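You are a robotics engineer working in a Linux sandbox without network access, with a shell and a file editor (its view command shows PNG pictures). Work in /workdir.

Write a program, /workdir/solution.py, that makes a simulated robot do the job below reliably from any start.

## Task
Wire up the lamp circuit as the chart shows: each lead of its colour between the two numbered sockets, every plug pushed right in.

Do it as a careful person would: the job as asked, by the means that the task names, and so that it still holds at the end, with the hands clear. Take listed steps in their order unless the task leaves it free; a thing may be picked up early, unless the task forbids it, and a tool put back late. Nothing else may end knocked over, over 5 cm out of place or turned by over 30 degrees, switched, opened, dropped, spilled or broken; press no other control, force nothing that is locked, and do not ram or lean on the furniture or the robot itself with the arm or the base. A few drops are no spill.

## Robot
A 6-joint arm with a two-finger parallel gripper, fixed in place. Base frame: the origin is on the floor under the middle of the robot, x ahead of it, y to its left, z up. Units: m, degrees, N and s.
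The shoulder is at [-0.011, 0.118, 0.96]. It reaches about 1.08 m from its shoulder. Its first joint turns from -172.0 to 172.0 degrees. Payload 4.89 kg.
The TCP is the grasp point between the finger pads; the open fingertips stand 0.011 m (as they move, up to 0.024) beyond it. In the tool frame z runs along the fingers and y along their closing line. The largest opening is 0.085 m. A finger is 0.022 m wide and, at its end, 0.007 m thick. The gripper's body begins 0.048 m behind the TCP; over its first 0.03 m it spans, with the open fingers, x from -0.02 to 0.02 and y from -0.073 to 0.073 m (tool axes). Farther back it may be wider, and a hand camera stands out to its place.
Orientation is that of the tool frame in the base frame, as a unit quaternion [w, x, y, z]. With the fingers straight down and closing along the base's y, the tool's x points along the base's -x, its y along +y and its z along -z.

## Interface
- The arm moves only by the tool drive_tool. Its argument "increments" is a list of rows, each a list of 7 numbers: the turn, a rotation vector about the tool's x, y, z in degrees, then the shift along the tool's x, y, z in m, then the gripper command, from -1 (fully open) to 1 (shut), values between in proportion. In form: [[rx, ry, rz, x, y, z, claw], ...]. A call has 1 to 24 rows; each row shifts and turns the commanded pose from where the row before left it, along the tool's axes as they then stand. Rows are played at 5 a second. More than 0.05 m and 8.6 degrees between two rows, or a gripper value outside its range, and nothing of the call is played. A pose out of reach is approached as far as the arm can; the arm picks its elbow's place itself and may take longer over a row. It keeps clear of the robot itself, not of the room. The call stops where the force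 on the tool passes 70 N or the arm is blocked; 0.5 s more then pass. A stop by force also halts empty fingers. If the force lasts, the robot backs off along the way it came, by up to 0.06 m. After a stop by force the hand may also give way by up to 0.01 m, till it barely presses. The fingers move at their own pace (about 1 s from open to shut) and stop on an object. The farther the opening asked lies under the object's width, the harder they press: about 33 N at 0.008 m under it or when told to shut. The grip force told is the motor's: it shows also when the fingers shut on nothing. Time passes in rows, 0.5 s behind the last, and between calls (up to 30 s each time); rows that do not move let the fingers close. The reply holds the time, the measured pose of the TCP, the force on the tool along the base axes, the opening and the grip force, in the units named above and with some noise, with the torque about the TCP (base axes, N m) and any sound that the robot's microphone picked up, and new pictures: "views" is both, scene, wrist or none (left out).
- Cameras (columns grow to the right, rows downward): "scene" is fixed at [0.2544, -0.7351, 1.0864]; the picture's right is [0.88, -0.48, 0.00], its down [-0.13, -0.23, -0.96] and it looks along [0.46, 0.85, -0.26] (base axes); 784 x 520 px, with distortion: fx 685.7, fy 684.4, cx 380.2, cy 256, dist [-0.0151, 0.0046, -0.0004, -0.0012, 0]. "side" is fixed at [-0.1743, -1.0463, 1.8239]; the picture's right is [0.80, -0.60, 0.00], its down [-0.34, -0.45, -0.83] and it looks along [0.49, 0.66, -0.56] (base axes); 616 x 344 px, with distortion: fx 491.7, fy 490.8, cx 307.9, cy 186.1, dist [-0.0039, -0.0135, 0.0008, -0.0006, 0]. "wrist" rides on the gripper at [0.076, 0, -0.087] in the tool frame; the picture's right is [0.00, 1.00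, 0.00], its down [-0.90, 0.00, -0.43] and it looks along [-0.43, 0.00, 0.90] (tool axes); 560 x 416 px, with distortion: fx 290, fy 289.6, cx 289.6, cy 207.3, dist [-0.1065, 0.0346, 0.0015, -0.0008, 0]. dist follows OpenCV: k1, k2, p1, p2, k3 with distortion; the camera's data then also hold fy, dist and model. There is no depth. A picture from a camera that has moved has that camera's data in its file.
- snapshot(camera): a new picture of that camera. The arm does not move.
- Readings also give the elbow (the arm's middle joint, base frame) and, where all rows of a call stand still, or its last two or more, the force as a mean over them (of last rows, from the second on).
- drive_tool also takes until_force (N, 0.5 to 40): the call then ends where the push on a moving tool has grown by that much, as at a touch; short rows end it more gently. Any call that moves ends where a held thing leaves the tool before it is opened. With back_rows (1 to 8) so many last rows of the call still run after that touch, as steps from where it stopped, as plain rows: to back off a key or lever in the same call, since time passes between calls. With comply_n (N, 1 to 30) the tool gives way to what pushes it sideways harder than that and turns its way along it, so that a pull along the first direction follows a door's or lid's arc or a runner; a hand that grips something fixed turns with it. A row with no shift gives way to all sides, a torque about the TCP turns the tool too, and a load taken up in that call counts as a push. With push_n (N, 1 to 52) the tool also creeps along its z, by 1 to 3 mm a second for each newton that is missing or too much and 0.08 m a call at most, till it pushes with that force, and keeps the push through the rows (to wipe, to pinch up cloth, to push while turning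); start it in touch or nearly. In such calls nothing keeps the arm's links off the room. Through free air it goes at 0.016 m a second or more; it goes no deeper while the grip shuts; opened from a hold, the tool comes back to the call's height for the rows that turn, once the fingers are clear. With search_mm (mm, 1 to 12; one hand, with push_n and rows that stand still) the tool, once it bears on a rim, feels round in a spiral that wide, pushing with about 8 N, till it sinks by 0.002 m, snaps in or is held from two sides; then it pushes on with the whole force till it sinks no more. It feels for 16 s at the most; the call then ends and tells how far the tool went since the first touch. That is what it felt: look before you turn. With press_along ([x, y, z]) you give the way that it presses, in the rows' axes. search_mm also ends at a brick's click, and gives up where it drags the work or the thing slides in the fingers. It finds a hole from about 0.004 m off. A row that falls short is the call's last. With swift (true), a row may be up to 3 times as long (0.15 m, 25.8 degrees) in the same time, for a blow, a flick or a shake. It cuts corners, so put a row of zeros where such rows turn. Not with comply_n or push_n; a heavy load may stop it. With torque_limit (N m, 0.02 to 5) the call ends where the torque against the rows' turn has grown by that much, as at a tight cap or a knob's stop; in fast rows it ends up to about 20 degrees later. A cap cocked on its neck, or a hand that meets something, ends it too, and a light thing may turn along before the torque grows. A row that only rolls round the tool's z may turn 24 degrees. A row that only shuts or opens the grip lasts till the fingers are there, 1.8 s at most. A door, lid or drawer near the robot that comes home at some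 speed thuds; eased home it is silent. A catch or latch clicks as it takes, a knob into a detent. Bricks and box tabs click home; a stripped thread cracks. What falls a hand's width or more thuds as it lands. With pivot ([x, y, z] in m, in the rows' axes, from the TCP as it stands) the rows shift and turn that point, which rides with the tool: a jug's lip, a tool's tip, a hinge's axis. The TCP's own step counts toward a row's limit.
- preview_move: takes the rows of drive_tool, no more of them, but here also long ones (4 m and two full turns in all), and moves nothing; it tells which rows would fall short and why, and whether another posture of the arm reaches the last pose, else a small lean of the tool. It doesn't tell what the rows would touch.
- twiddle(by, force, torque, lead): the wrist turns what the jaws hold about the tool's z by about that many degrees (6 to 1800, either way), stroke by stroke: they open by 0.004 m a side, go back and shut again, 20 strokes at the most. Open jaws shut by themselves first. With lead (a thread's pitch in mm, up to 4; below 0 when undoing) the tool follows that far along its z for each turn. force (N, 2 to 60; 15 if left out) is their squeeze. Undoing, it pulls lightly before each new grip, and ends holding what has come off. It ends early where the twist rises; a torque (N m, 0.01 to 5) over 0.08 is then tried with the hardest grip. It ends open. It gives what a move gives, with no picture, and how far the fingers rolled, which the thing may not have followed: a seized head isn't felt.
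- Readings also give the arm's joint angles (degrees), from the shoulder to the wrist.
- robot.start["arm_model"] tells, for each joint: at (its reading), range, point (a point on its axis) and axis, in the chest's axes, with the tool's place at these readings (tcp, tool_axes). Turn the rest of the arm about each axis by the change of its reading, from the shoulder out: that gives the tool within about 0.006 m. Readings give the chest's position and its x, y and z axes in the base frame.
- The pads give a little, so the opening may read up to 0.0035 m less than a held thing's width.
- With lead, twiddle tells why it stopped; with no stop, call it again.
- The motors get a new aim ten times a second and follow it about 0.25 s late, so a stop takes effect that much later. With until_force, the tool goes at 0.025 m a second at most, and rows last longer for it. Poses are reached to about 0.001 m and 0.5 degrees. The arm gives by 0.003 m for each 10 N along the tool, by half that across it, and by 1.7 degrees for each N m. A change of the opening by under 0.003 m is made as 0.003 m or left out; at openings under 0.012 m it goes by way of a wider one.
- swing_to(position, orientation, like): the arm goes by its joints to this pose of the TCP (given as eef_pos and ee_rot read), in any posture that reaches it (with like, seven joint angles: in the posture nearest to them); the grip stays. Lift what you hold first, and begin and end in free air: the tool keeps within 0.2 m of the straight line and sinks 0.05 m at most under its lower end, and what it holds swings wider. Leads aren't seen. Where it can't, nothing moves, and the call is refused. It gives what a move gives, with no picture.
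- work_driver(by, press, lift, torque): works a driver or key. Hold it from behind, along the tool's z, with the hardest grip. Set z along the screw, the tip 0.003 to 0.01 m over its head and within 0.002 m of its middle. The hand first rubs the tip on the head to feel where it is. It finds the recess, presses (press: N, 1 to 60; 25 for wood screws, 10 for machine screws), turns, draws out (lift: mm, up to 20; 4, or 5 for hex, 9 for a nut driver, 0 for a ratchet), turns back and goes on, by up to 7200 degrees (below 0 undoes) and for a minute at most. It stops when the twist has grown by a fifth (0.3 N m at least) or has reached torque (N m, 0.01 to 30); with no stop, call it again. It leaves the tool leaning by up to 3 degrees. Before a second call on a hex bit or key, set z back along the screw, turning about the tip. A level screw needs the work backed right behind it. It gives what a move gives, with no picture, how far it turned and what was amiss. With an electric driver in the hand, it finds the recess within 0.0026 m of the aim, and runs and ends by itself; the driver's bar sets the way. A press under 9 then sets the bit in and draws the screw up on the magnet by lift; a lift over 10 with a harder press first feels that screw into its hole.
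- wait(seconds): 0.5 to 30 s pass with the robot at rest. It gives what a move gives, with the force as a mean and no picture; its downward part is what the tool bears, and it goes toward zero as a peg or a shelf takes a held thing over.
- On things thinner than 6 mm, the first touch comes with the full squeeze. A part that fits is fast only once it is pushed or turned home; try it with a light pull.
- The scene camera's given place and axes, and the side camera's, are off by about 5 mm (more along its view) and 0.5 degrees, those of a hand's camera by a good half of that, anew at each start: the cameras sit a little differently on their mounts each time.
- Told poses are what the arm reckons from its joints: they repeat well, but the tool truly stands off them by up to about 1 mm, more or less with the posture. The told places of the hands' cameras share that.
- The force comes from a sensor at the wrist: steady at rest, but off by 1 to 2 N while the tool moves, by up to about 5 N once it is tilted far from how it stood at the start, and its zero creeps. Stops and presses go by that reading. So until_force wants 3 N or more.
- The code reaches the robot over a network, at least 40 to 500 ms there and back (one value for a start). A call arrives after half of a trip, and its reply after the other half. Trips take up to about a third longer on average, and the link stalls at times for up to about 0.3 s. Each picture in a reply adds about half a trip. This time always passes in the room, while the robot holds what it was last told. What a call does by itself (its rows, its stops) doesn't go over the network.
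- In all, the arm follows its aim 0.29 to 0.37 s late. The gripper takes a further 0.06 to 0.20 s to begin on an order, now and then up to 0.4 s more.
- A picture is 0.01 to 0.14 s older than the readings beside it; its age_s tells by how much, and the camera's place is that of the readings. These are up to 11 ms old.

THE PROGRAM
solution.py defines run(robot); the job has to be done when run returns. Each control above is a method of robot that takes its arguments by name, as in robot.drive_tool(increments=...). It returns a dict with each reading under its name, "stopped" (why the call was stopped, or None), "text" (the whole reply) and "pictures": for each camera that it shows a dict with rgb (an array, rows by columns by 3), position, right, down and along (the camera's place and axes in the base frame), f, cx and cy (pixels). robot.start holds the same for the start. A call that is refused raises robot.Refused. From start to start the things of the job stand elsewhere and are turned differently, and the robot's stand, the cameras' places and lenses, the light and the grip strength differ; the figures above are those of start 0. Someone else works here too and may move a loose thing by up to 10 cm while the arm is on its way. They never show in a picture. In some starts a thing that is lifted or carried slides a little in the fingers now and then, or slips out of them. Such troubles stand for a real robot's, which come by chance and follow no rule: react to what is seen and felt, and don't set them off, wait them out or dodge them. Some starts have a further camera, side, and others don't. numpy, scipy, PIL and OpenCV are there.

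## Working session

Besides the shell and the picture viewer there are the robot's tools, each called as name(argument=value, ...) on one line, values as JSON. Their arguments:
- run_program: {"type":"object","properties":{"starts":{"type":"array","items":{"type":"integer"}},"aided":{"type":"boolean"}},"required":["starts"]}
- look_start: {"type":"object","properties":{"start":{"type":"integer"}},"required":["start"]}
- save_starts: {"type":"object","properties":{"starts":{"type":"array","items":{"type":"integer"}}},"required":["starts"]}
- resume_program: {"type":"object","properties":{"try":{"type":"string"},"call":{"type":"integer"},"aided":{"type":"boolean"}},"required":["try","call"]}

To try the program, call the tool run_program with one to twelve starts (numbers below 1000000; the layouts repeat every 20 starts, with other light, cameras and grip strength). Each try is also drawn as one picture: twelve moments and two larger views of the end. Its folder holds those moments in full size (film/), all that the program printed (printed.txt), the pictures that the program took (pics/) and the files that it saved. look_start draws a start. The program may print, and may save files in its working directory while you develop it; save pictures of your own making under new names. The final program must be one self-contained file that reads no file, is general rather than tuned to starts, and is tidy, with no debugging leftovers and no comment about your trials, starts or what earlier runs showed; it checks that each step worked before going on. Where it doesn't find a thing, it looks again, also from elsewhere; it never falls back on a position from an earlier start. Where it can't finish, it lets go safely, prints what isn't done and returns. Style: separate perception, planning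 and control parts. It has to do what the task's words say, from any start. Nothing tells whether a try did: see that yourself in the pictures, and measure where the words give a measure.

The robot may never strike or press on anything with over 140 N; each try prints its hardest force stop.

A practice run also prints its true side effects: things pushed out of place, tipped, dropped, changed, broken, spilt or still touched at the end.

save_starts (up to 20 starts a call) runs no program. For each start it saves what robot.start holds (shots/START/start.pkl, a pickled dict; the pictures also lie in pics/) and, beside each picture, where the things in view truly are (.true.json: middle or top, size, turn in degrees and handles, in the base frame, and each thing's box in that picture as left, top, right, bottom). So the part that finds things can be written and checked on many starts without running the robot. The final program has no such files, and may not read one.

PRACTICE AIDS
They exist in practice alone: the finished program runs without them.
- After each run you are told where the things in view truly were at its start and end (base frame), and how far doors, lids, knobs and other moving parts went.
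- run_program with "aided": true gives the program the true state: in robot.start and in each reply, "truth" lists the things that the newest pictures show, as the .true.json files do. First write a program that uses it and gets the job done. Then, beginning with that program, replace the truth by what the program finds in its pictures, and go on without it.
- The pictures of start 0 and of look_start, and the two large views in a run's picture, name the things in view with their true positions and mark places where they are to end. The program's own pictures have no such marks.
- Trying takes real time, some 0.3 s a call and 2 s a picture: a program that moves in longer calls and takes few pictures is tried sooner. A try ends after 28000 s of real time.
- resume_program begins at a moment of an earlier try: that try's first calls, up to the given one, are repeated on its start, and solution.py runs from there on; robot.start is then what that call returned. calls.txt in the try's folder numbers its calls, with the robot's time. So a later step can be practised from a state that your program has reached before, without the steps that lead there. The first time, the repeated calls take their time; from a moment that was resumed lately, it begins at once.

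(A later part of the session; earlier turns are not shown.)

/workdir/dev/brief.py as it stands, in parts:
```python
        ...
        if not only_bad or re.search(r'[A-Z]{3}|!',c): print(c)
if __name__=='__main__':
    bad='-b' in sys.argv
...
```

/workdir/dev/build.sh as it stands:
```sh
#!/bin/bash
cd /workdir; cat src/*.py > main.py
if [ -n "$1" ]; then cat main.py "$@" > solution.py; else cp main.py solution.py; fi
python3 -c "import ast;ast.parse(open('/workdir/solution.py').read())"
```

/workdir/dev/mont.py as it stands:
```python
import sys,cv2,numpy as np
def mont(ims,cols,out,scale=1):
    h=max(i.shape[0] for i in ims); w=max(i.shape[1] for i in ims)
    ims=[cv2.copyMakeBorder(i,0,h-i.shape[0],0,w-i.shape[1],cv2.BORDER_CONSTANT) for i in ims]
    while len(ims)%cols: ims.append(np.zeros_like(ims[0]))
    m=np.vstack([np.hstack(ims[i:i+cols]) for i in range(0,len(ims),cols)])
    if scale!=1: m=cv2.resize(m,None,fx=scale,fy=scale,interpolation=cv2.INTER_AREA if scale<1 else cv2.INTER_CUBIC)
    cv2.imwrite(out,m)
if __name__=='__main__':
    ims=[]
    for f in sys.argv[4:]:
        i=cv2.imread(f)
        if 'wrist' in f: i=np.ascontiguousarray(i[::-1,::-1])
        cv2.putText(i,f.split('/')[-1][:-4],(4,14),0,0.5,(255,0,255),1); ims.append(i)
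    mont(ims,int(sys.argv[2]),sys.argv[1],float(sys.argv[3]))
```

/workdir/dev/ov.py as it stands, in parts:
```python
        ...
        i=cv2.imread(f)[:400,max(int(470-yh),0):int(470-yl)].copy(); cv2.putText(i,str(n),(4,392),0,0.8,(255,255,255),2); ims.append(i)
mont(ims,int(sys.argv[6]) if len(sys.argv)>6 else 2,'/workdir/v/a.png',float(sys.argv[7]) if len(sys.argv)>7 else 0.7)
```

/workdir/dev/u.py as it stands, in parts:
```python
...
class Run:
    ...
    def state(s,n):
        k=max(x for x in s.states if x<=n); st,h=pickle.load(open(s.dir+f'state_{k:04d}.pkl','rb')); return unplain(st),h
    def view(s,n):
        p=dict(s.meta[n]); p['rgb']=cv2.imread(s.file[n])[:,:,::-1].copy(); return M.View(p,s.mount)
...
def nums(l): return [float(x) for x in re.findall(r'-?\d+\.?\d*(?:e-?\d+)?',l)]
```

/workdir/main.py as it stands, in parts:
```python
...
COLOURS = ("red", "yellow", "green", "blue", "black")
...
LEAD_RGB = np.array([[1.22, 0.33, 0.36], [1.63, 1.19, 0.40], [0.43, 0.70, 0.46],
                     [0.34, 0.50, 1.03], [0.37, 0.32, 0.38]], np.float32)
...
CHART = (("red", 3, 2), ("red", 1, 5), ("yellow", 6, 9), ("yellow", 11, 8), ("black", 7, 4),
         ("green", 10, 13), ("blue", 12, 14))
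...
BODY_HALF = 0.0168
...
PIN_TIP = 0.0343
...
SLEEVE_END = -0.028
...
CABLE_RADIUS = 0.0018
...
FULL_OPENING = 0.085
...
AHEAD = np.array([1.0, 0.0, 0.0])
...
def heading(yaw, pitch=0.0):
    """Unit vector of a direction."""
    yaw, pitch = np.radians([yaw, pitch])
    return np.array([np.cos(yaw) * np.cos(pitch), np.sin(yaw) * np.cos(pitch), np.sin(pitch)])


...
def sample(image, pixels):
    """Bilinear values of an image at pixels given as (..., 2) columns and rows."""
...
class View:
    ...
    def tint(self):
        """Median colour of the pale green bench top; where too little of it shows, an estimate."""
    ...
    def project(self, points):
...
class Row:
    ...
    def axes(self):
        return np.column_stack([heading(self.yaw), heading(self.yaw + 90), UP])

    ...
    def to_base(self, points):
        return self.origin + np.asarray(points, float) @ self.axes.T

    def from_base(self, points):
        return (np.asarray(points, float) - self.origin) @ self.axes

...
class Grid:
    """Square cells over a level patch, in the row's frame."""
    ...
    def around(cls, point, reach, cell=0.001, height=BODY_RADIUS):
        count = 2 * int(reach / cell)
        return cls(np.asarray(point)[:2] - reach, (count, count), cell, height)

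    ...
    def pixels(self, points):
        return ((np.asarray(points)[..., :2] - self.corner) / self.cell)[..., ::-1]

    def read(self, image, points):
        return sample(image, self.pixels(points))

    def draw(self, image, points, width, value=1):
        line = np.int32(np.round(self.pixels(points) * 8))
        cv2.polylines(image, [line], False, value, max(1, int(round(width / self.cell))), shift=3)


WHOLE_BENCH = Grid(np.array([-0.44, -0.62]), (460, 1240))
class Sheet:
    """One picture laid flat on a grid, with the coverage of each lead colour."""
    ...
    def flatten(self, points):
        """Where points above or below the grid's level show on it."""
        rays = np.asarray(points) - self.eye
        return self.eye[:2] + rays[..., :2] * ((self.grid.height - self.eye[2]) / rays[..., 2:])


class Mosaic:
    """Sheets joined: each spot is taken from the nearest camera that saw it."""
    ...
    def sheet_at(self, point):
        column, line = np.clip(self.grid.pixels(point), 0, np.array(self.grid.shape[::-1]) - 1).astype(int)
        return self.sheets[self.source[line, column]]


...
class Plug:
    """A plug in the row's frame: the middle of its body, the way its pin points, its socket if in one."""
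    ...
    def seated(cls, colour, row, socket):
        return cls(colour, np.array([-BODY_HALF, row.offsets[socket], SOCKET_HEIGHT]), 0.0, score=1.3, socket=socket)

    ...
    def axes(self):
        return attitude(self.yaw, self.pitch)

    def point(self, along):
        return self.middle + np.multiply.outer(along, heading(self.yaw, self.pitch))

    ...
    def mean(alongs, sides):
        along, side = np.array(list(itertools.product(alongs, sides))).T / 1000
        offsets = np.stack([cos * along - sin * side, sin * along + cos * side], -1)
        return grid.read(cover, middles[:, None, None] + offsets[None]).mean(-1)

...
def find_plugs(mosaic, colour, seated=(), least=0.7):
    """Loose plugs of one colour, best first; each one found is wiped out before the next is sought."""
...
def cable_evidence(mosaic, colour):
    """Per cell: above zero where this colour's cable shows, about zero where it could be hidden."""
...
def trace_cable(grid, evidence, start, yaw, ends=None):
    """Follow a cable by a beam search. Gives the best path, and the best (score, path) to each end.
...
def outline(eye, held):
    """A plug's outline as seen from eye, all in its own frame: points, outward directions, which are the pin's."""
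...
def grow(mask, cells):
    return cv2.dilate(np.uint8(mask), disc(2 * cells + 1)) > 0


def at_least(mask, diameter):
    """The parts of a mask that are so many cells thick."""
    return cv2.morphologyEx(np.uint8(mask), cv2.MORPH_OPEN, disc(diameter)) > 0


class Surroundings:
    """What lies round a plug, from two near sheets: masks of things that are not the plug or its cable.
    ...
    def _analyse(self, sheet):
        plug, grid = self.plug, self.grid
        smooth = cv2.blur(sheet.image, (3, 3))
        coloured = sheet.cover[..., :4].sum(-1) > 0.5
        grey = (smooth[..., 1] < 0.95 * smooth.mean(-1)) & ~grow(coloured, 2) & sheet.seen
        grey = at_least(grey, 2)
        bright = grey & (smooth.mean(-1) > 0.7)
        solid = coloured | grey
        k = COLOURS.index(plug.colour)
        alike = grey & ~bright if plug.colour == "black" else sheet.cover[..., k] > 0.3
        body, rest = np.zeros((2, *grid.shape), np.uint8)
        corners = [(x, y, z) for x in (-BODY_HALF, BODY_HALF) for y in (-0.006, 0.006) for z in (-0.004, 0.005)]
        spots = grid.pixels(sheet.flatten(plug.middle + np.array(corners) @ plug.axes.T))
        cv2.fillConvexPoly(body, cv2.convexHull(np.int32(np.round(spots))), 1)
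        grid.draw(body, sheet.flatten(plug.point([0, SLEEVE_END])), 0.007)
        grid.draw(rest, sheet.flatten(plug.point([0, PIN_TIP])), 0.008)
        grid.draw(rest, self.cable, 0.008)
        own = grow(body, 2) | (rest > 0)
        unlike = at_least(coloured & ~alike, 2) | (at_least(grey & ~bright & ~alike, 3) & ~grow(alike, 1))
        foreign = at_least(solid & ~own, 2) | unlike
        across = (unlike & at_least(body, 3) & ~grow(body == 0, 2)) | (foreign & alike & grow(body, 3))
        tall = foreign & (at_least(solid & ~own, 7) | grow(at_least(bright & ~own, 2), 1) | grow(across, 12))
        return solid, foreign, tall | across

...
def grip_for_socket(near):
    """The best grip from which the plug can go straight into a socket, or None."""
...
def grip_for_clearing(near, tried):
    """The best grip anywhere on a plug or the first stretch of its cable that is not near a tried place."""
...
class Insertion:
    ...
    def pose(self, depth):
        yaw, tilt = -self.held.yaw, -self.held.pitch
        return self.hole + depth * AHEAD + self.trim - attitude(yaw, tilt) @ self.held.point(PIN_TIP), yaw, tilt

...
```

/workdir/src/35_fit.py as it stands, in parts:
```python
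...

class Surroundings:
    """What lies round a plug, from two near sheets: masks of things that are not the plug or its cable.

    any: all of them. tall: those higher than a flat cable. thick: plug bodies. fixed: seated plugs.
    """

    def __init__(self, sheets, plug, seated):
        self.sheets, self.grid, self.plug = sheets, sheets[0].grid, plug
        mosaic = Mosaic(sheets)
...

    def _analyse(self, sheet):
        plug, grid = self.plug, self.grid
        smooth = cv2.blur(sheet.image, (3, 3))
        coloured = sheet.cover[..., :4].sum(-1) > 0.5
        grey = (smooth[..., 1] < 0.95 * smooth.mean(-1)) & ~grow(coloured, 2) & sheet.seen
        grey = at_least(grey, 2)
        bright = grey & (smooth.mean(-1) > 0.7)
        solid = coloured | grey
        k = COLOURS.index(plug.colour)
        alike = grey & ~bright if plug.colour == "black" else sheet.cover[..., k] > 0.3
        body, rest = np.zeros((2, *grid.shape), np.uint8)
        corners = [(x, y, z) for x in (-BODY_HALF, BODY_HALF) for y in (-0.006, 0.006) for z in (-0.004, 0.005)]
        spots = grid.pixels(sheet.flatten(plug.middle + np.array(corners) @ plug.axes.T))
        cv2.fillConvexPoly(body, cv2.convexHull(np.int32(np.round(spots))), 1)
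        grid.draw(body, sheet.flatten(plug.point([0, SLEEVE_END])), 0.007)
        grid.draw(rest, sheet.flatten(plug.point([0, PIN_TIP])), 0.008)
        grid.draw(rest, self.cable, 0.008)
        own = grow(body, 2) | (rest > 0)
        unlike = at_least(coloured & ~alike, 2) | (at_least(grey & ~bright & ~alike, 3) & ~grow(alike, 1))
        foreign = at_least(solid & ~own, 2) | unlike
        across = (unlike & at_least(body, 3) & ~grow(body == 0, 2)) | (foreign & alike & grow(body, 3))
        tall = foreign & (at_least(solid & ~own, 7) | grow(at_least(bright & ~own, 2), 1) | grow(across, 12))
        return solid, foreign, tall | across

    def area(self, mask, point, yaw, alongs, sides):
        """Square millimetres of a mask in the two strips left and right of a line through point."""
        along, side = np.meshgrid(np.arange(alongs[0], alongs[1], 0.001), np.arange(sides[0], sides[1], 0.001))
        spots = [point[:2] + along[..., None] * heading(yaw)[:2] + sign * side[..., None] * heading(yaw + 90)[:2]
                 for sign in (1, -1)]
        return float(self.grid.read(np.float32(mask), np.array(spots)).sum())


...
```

```bash
cd /workdir && cat > dev/c1.py <<'E'
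from u import *
from main import *
from dataclasses import replace
r=Run('011_start4'); st,_=r.state(708)
def measure_gap(view,row,plug):
    points,outward,pin=outline((row.from_base(view.position)-plug.middle)@plug.axes,False)
    gaps=np.arange(-0.002,0.018,0.0002)
    spots=plug.middle+points-gaps[:,None,None]*AHEAD
    contrast=LEAD_RGB[COLOURS.index(plug.colour)]-1; contrast=contrast-0.6*contrast.mean(); contrast/=np.linalg.norm(contrast)
    level=lambda d: sample(view.rgb,view.project(row.to_base(spots+d*outward)))/view.tint@contrast/(contrast@(LEAD_RGB[COLOURS.index(plug.colour)]-1))
    drop=level(-0.001)-level(0.001)
    rear=(outward[:,0]<-0.9); front=(outward[:,0]>0.9)&~pin; side=(np.abs(outward[:,0])<0.1)&(np.abs(points[:,0])<0.015)
    a,b,c=drop[:,rear].mean(1),drop[:,front].mean(1),drop[:,side].mean(1)
    i=np.argmax(a); j=np.argmax(b); k=np.argmax(a+0.5*b)
    return f'rear {gaps[i]*1e3:5.1f} {a[i]:.2f}  front {gaps[j]*1e3:5.1f} {b[j]:.2f}  both {gaps[k]*1e3:5.1f}  side {c[k]:.2f}'
for n in sorted(r.file):
    v=r.view(n); y=r.pose(n)[0][1]
    for k,c in sorted(st['seated'].items()):
        if abs(r.row.offsets[k]-y)<0.065: print(n,f'{k+1:2d}',c[:3],measure_gap(v,r.row,Plug.seated(c,r.row,k)))
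E
cd dev && python3 c1.py
```

```text
711 13 gre rear  -0.2 0.50  front  -2.0 0.88  both  -0.8  side 0.31
711 14 blu rear  -0.2 0.41  front  -2.0 0.70  both  -1.2  side 0.36
713  9 yel rear   0.4 0.45  front  -1.4 0.34  both   0.2  side 0.60
713 10 gre rear   0.0 0.26  front  -1.2 0.66  both  -0.4  side 0.17
713 11 yel rear   3.8 0.48  front   3.8 0.33  both   3.8  side 0.58
713 12 blu rear   0.0 0.54  front   0.0 0.65  both   0.0  side 0.47
715  7 bla rear   0.4 0.60  front  -0.2 0.65  both   0.2  side 0.44
715  8 yel rear   0.6 0.46  front  -1.2 0.41  both   0.2  side 0.71
717  4 bla rear  -0.2 0.62  front  -2.0 0.94  both  -0.8  side 0.44
717  5 red rear   0.0 0.40  front  -1.6 0.63  both  -0.8  side 0.53
717  6 yel rear   5.6 0.48  front   5.6 0.65  both   5.6  side 0.55
719  1 red rear  -0.4 0.54  front  -1.6 0.46  both  -0.4  side 0.58
719  2 red rear   0.0 0.43  front  -1.4 0.50  both  -0.2  side 0.55
719  3 red rear   0.0 0.53  front  -1.8 0.62  both  -0.4  side 0.52
721  1 red rear   0.0 0.56  front  -0.6 0.49  both  -0.2  side 0.56
721  2 red rear   0.2 0.46  front  -0.6 0.53  both  -0.2  side 0.54
721  3 red rear   0.0 0.55  front  -0.8 0.64  both  -0.2  side 0.57
723  4 bla rear   0.0 0.66  front  -1.0 1.02  both  -0.4  side 0.45
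723  5 red rear   0.2 0.48  front  -1.0 0.64  both  -0.4  side 0.57
723  6 yel rear   5.6 0.57  front   5.8 0.71  both   5.8  side 0.60
725  7 bla rear   0.4 0.60  front   0.0 0.80  both   0.2  side 0.46
725  8 yel rear   0.6 0.54  front  -0.8 0.40  both   0.2  side 0.76
727  9 yel rear   0.0 0.50  front  -1.0 0.42  both  -0.2  side 0.64
727 10 gre rear   0.0 0.33  front  -0.8 0.89  both  -0.4  side 0.17
727 11 yel rear   3.6 0.62  front   3.8 0.37  both   3.8  side 0.64
727 12 blu rear   0.0 0.54  front   0.0 0.70  both   0.0  side 0.39
729 13 gre rear   0.2 0.45  front  -1.0 0.99  both  -0.4  side 0.27
729 14 blu rear   0.0 0.45  front  -1.0 0.76  both  -0.8  side 0.44
```

```bash
cd /workdir && cat > dev/near.py <<'E'
from u import *
from main import *
def cases(name):
    """(call, run, views, plug, seated plugs) for each logged fit"""
    r=Run(name); colour=None
    for l in r.log:
        w=l.split()
        if len(w)<2: continue
        if w[1]=='leads' and "move ('" in l: colour=l.split("move ('")[1].split("'")[0]
        if w[1]=='aside': colour=w[2]
        if w[1]=='fit':
            n=int(w[0]); f=nums(l)[1:]
            ns=[k for k in sorted(r.file) if k<=n][-2:]
            seated=[Plug.seated(c,r.row,k) for k,c in r.state(n)[0]['seated'].items()]
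            yield n,r,[r.view(k) for k in ns],Plug(colour,np.array(f[:3])/1000,f[3],f[4]),seated
def panel(near,label,grips=()):
    g=near.grid; z=2
    def P(pt):
        x,y=g.pixels(pt); return (int(round((g.shape[1]-0.5-x)*z)),int(round((g.shape[0]-0.5-y)*z)))
    im=np.uint8(np.clip(near.sheets[0].image[::-1,::-1,::-1]*np.array([135,160,138]),0,255))
    ov=np.zeros((*g.shape,3),np.uint8); ov[near.any]=(120,120,120); ov[near.tall]=(0,140,255); ov[near.thick]=(0,0,255); ov[near.fixed]=(255,0,0)
    im,ov=cv2.resize(im,None,fx=z,fy=z),cv2.resize(ov[::-1,::-1],None,fx=z,fy=z,interpolation=0)
    for t in (im,ov):
        for k,(gr,col) in enumerate(zip(grips,((0,255,0),(255,255,0)))):
            if gr is None: continue
            for s in (1,-1):
                h=gr.opening/2
                cv2.polylines(t,[np.int32([P(gr.position+a*heading(gr.yaw)+s*b*heading(gr.yaw+90)) for a,b in ((-.011,h),(.011,h),(.011,h+.0075),(-.011,h+.0075))])],True,col,1)
            cv2.putText(ov,f'r{gr.risk:.1f} b{getattr(gr,"slide",0)*1000:.0f}',(162,174+16*k),0,0.45,col,1)
    cv2.putText(im,label,(162,170),0,0.45,(255,0,255),1)
    return np.vstack([im[155:365,160:320],ov[155:365,160:320]])
def surround(r,views,plug,seated):
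    grid=Grid.around(plug.middle,0.12,height=CABLE_RADIUS)
    return Surroundings([Sheet(v,r.row,grid,FULL_OPENING) for v in views],plug,seated)
if __name__=='__main__':
    ims=[]
    for a in sys.argv[1:]:
        name,ns=a.split(':'); ns=[int(x) for x in ns.split(',')] if ns else None
        for n,r,views,plug,seated in cases(name):
            if ns is None or n in ns:
                near=surround(r,views,plug,seated)
                ims.append(panel(near,f'{name[-2:]}:{n}',[grip_for_socket(near),grip_for_clearing(near,[])]))
    mont(ims,10,'/workdir/v/a.png')
E
python3 - <<'E'
import re
p='/workdir/src/35_fit.py'; s=open(p).read()
old=s[s.index("        smooth = cv2.blur(sheet.image, (3, 3))"):s.index("        solid = coloured | grey")]
new='''        smooth = cv2.blur(sheet.image, (3, 3))
        coloured = sheet.cover[..., :4].sum(-1) > 0.5
        grey = at_least((smooth[..., 1] < 0.95 * smooth.mean(-1)) & ~grow(coloured, 2) & sheet.seen, 2)
        bright = grey & (smooth.mean(-1) > 0.7)
        low, high = sheet.image.min(-1), sheet.image.max(-1)
        black = (high < 0.52) & (low > 0.68 * high) & (sheet.image[..., 1] < sheet.image.mean(-1)) & sheet.seen
        black = at_least(black & ~grow(sheet.cover[..., [0, 3]].sum(-1) > 0.5, 1), 2)
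        grey |= black
'''
s=s.replace(old,new)
s=s.replace("unlike = at_least(coloured & ~alike, 2) | (at_least(grey & ~bright & ~alike, 3) & ~grow(alike, 1))",
"unlike = at_least((coloured | black) & ~alike, 2) | (at_least(grey & ~bright & ~alike, 3) & ~grow(alike, 1))")
open(p,'w').write(s)
E
dev/build.sh dev/t_log.py; cd dev; python3 near.py 010_start0:501,415,447,469,354,385,526,292,323,53 010_start4:276,296,321,342,358,411,495,207,244,624 010_start3:497,531,551,345,377,441,463,646,676,583
```

```text
(no output)
```

View /workdir/v/a.png

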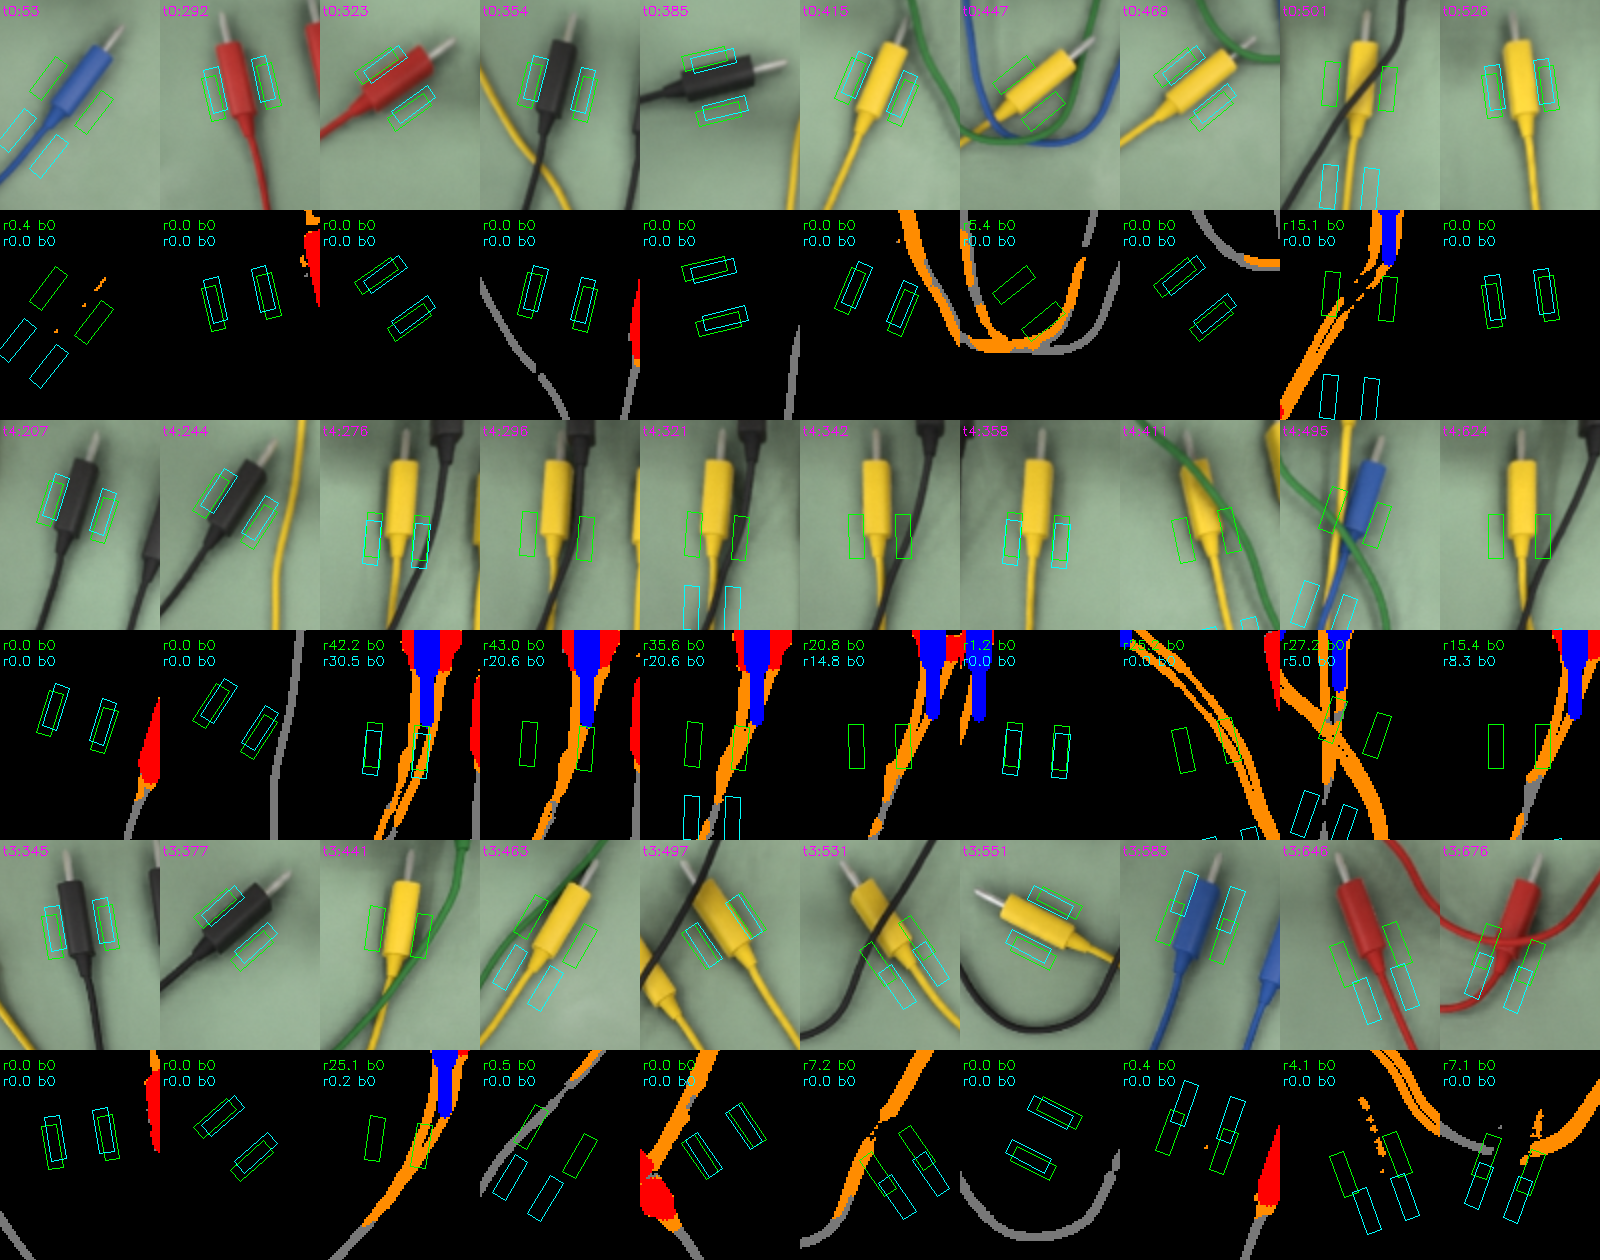

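```bash
cd /workdir && python3 - <<'E'
p='/workdir/src/35_fit.py'; s=open(p).read()
a=s.index("    def _analyse(self, sheet):"); b=s.index("    def area(self")
s=s[:a]+'''    def _analyse(self, sheet):
        """Masks of one sheet: all solid things, those that are foreign, and those that look tall."""
        plug, grid = self.plug, self.grid
        coloured = sheet.cover[..., :4].sum(-1) > 0.5
        black, metal = black_and_metal(sheet, coloured)
        solid = coloured | black | metal
        alike = black if plug.colour == "black" else sheet.cover[..., COLOURS.index(plug.colour)] > 0.3
        body, rest = np.zeros((2, *grid.shape), np.uint8)
        corners = [(x, y, z) for x in (-BODY_HALF, BODY_HALF) for y in (-0.006, 0.006) for z in (-0.004, 0.005)]
        spots = grid.pixels(sheet.flatten(plug.middle + np.array(corners) @ plug.axes.T))
        cv2.fillConvexPoly(body, cv2.convexHull(np.int32(np.round(spots))), 1)
        grid.draw(body, sheet.flatten(plug.point([0, SLEEVE_END])), 0.007)
        grid.draw(rest, sheet.flatten(plug.point([0, PIN_TIP])), 0.008)
        grid.draw(rest, self.cable, 0.008)
        own = grow(body, 2) | (rest > 0)
        unlike = at_least((coloured | black) & ~alike, 2)
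        foreign = at_least(solid & ~own, 2) | unlike
        hidden = own & alike & bridged(foreign & ~metal, 31) & ~foreign
        across = ((unlike | hidden) & at_least(body, 3) & ~grow(body == 0, 2)) | (foreign & alike & grow(body, 3))
        tall = foreign & (at_least(solid & ~own, 7) | grow(metal & ~own, 1) | grow(across, 12))
        return solid, foreign | hidden, tall | across

'''+s[b:]
s=s.replace('''class Surroundings:''','''def bridged(mask, length):
    """A mask with its straight gaps up to that many cells filled."""
    result = np.zeros(mask.shape, bool)
    for yaw in range(0, 180, 10):
        line, arm = np.zeros((length, length), np.uint8), np.int32(np.round(length // 2 * heading(yaw)[:2]))
        cv2.line(line, length // 2 - arm, length // 2 + arm, 1)
        result |= cv2.morphologyEx(np.uint8(mask), cv2.MORPH_CLOSE, line | line[::-1, ::-1]) > 0
    return result


def black_and_metal(sheet, coloured):
    """Masks of black things and of pins. Beside a colour, black counts only as part of a black thing."""
    smooth = cv2.blur(sheet.image, (3, 3))
    grey = at_least((smooth[..., 1] < 0.95 * smooth.mean(-1)) & ~grow(coloured, 2) & sheet.seen, 2)
    metal = at_least(grey & (smooth.mean(-1) > 0.7), 2)
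    low, high = sheet.image.min(-1), sheet.image.max(-1)
    dark = (high < 0.56) & (low > 0.6 * high) & (sheet.image[..., 1] < 1.02 * sheet.image.mean(-1)) & sheet.seen
    sure = grey & ~metal
    dark = at_least(dark & ~grow(sheet.cover[..., [0, 3]].sum(-1) > 0.5, 1), 2) | sure
    labels, count = ndimage.label(grow(dark, 1))
    sizes = np.bincount(labels[sure & (high < 0.56)], minlength=count + 1)
    return dark & (sizes[labels] > 25), metal


class Surroundings:''')
open(p,'w').write(s)
E
dev/build.sh dev/t_log.py; cd dev; time python3 near.py 010_start0:501,415,447,469,354,385,526,292,323,53 010_start4:276,296,321,342,358,411,495,207,244,624 010_start3:497,531,551,345,377,441,463,646,676,583
```

```text
real	0m10.039s
user	0m9.804s
sys	0m0.291s
```

View /workdir/v/a.png

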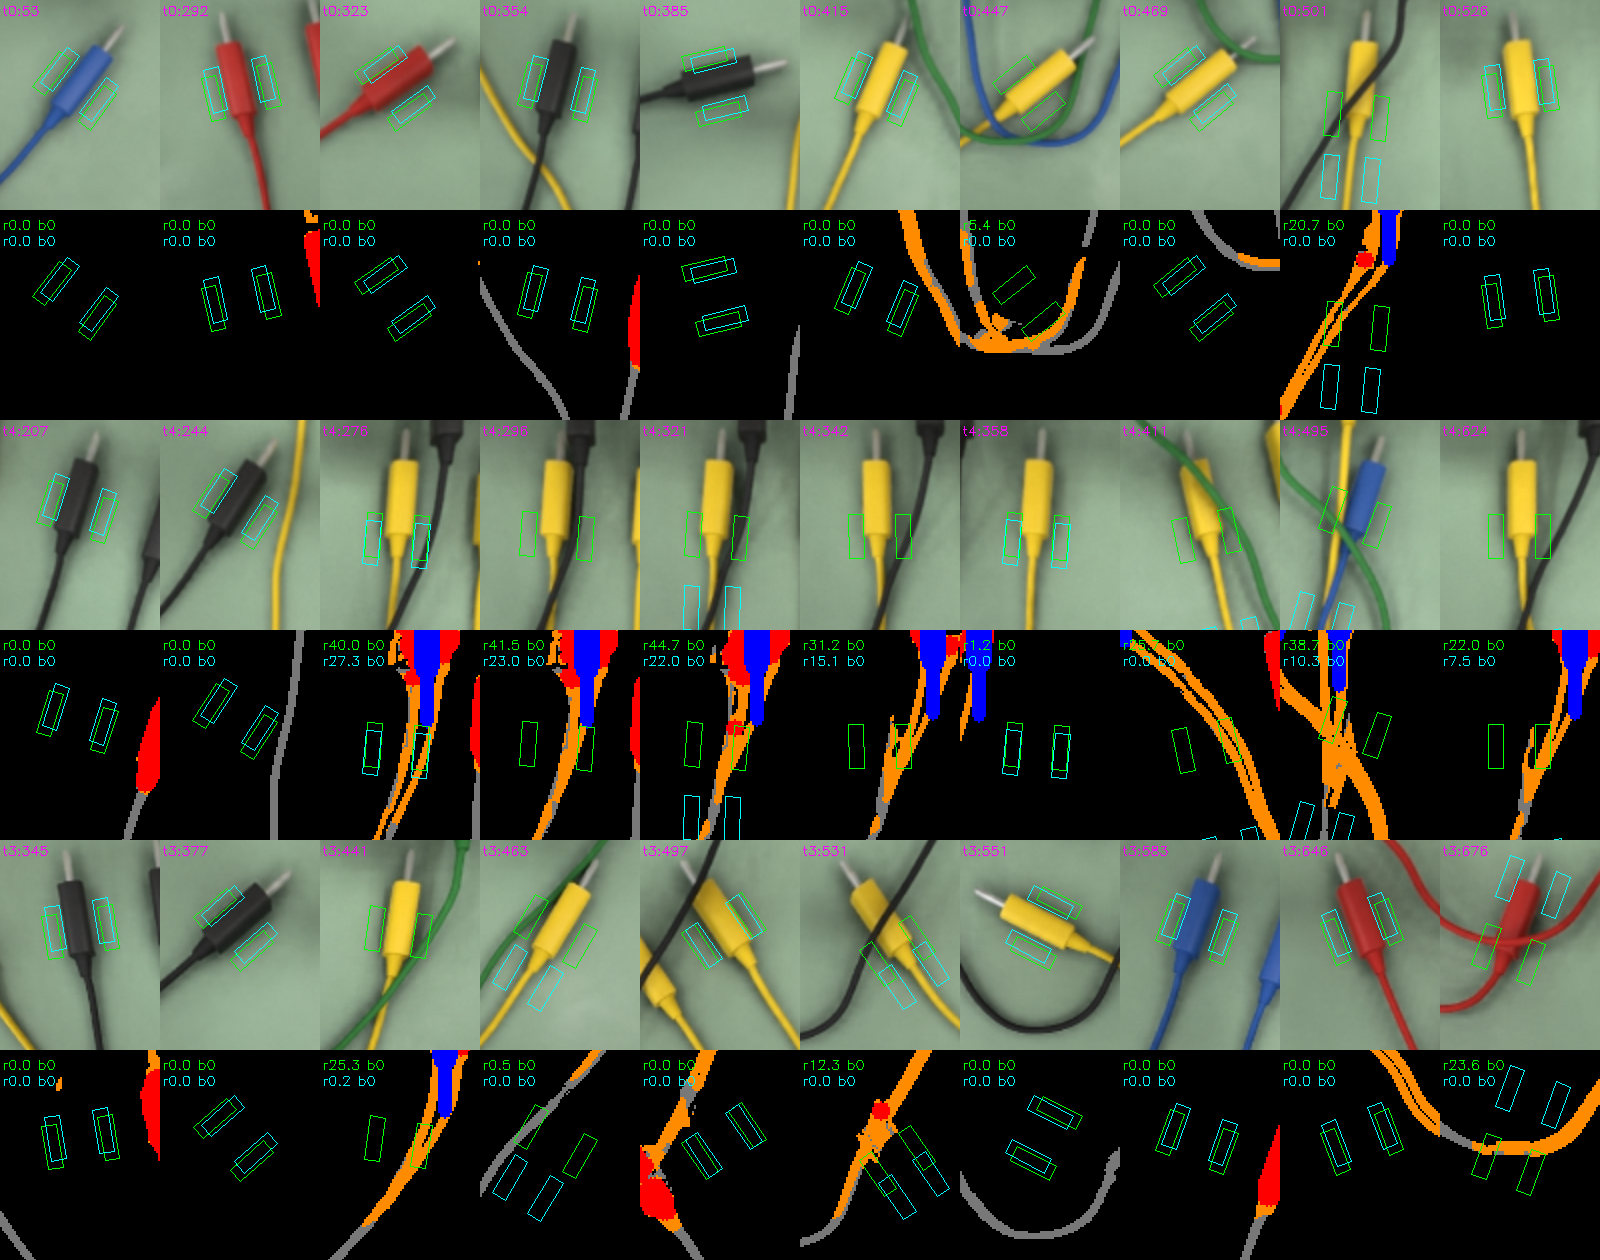

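```bash
cd /workdir && cat > dev/c2.py <<'E'
from u import *
from main import *
r=Run(sys.argv[1]); n=int(sys.argv[2]); colour=sys.argv[3]
ns=[k for k in sorted(r.file) if k<=n][-3:]
m=Mosaic([Sheet(r.view(k),r.row,WHOLE_BENCH,FULL_OPENING) for k in ns])
st=r.state(n)[0]['seated']; wires=[(c,a-1,b-1) for c,a,b in CHART]
seated=[]
for c,*ends in wires:
    for k in ends:
        if k in st:
            seated.append(Plug.seated(c,r.row,k)); seated[-1].score*=not all(e in st for e in ends)
ps=find_plugs(m,colour,seated,0.4)
for p in ps: print(p.middle*1000,p.yaw,p.score)
for p in [q for q in seated if q.colour==colour and q.score>0]+ps:
    sheet=m.sheet_at(p.middle); ev=cable_evidence(Mosaic(m.sheets,sheet) if p.socket is not None else m,colour)
    ends={o:(o.point(SLEEVE_END)[:2],o.yaw) for o in ps if o is not p}
    (q,stub),reached=trace_cable(m.grid,ev,sheet.flatten(p.point(SLEEVE_END)),p.yaw,ends)
    print(p.middle*1000,round(q,2),[(o.middle[:2]*1000,round(s,2),len(c)) for o,(s,c) in reached.items()])
E
cd dev; python3 c2.py 010_start0 554 yellow;  python3 c2.py 010_start3 55 red
```

```text
[-88. -65.   6.] 174.5 0.9903388023376465
[-205. -532.    6.] -15.0 0.7716421484947205
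[-203. -474.    6.] -4.0 0.7530117630958557
[-98. -58.   6.] -15.0 0.4896186590194702
[-68. -68.   6.] -180.0 0.4622076749801636
[-16.8     53.4958  26.    ] 0.8 [(array([-98., -58.]), np.float64(0.82), 81)]
[-88. -65.   6.] 0.95 []
[-205. -532.    6.] -0.09 []
[-203. -474.    6.] 0.0 [(array([-205., -532.]), np.float64(-0.71), 58)]
[-98. -58.   6.] 0.84 []
[-68. -68.   6.] 0.97 []
[-113.   89.    6.] 0.0 1.269509196281433
[-112.  133.    6.] 2.0 1.1582387685775757
[-82. 267.   6.] 71.5 1.0532915592193604
[-65. 262.   6.] 58.0 1.0121254920959473
[-99. 214.   6.] 69.5 0.8514630794525146
[-114.  166.    6.] -101.0 0.6574118137359619
[-137.   92.    6.] -112.5 0.7203148603439331
[-149.   92.    6.] -107.0 0.6779660582542419
[-113.   89.    6.] 0.97 [(array([-82., 267.]), np.float64(-0.65), 36), (array([-65., 262.]), np.float64(-0.61), 37), (array([-112.,  133.]), np.float64(0.94), 82), (array([-149.,   92.]), np.float64(0.92), 85), (array([-137.,   92.]), np.float64(0.9), 86)]
[-112.  133.    6.] 0.97 [(array([-113.,   89.]), np.float64(0.94), 82), (array([-149.,   92.]), np.float64(0.75), 86), (array([-137.,   92.]), np.float64(0.7), 86)]
[-82. 267.   6.] 0.96 [(array([-137.,   92.]), np.float64(-0.92), 27), (array([-149.,   92.]), np.float64(-0.88), 28), (array([-113.,   89.]), np.float64(-0.67), 36)]
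[-65. 262.   6.] 0.97 [(array([-137.,   92.]), np.float64(-0.9), 28), (array([-149.,   92.]), np.float64(-0.85), 28), (array([-113.,   89.]), np.float64(-0.64), 36)]
[-99. 214.   6.] 0.95 []
[-114.  166.    6.] 0.19 []
[-137.   92.    6.] 0.91 [(array([-82., 267.]), np.float64(-0.95), 27), (array([-65., 262.]), np.float64(-0.91), 27), (array([-113.,   89.]), np.float64(0.9), 86), (array([-149.,   92.]), np.float64(0.59), 88), (array([-112.,  133.]), np.float64(0.64), 91)]
[-149.   92.    6.] 0.86 [(array([-82., 267.]), np.float64(-0.9), 28), (array([-65., 262.]), np.float64(-0.85), 28)]
```

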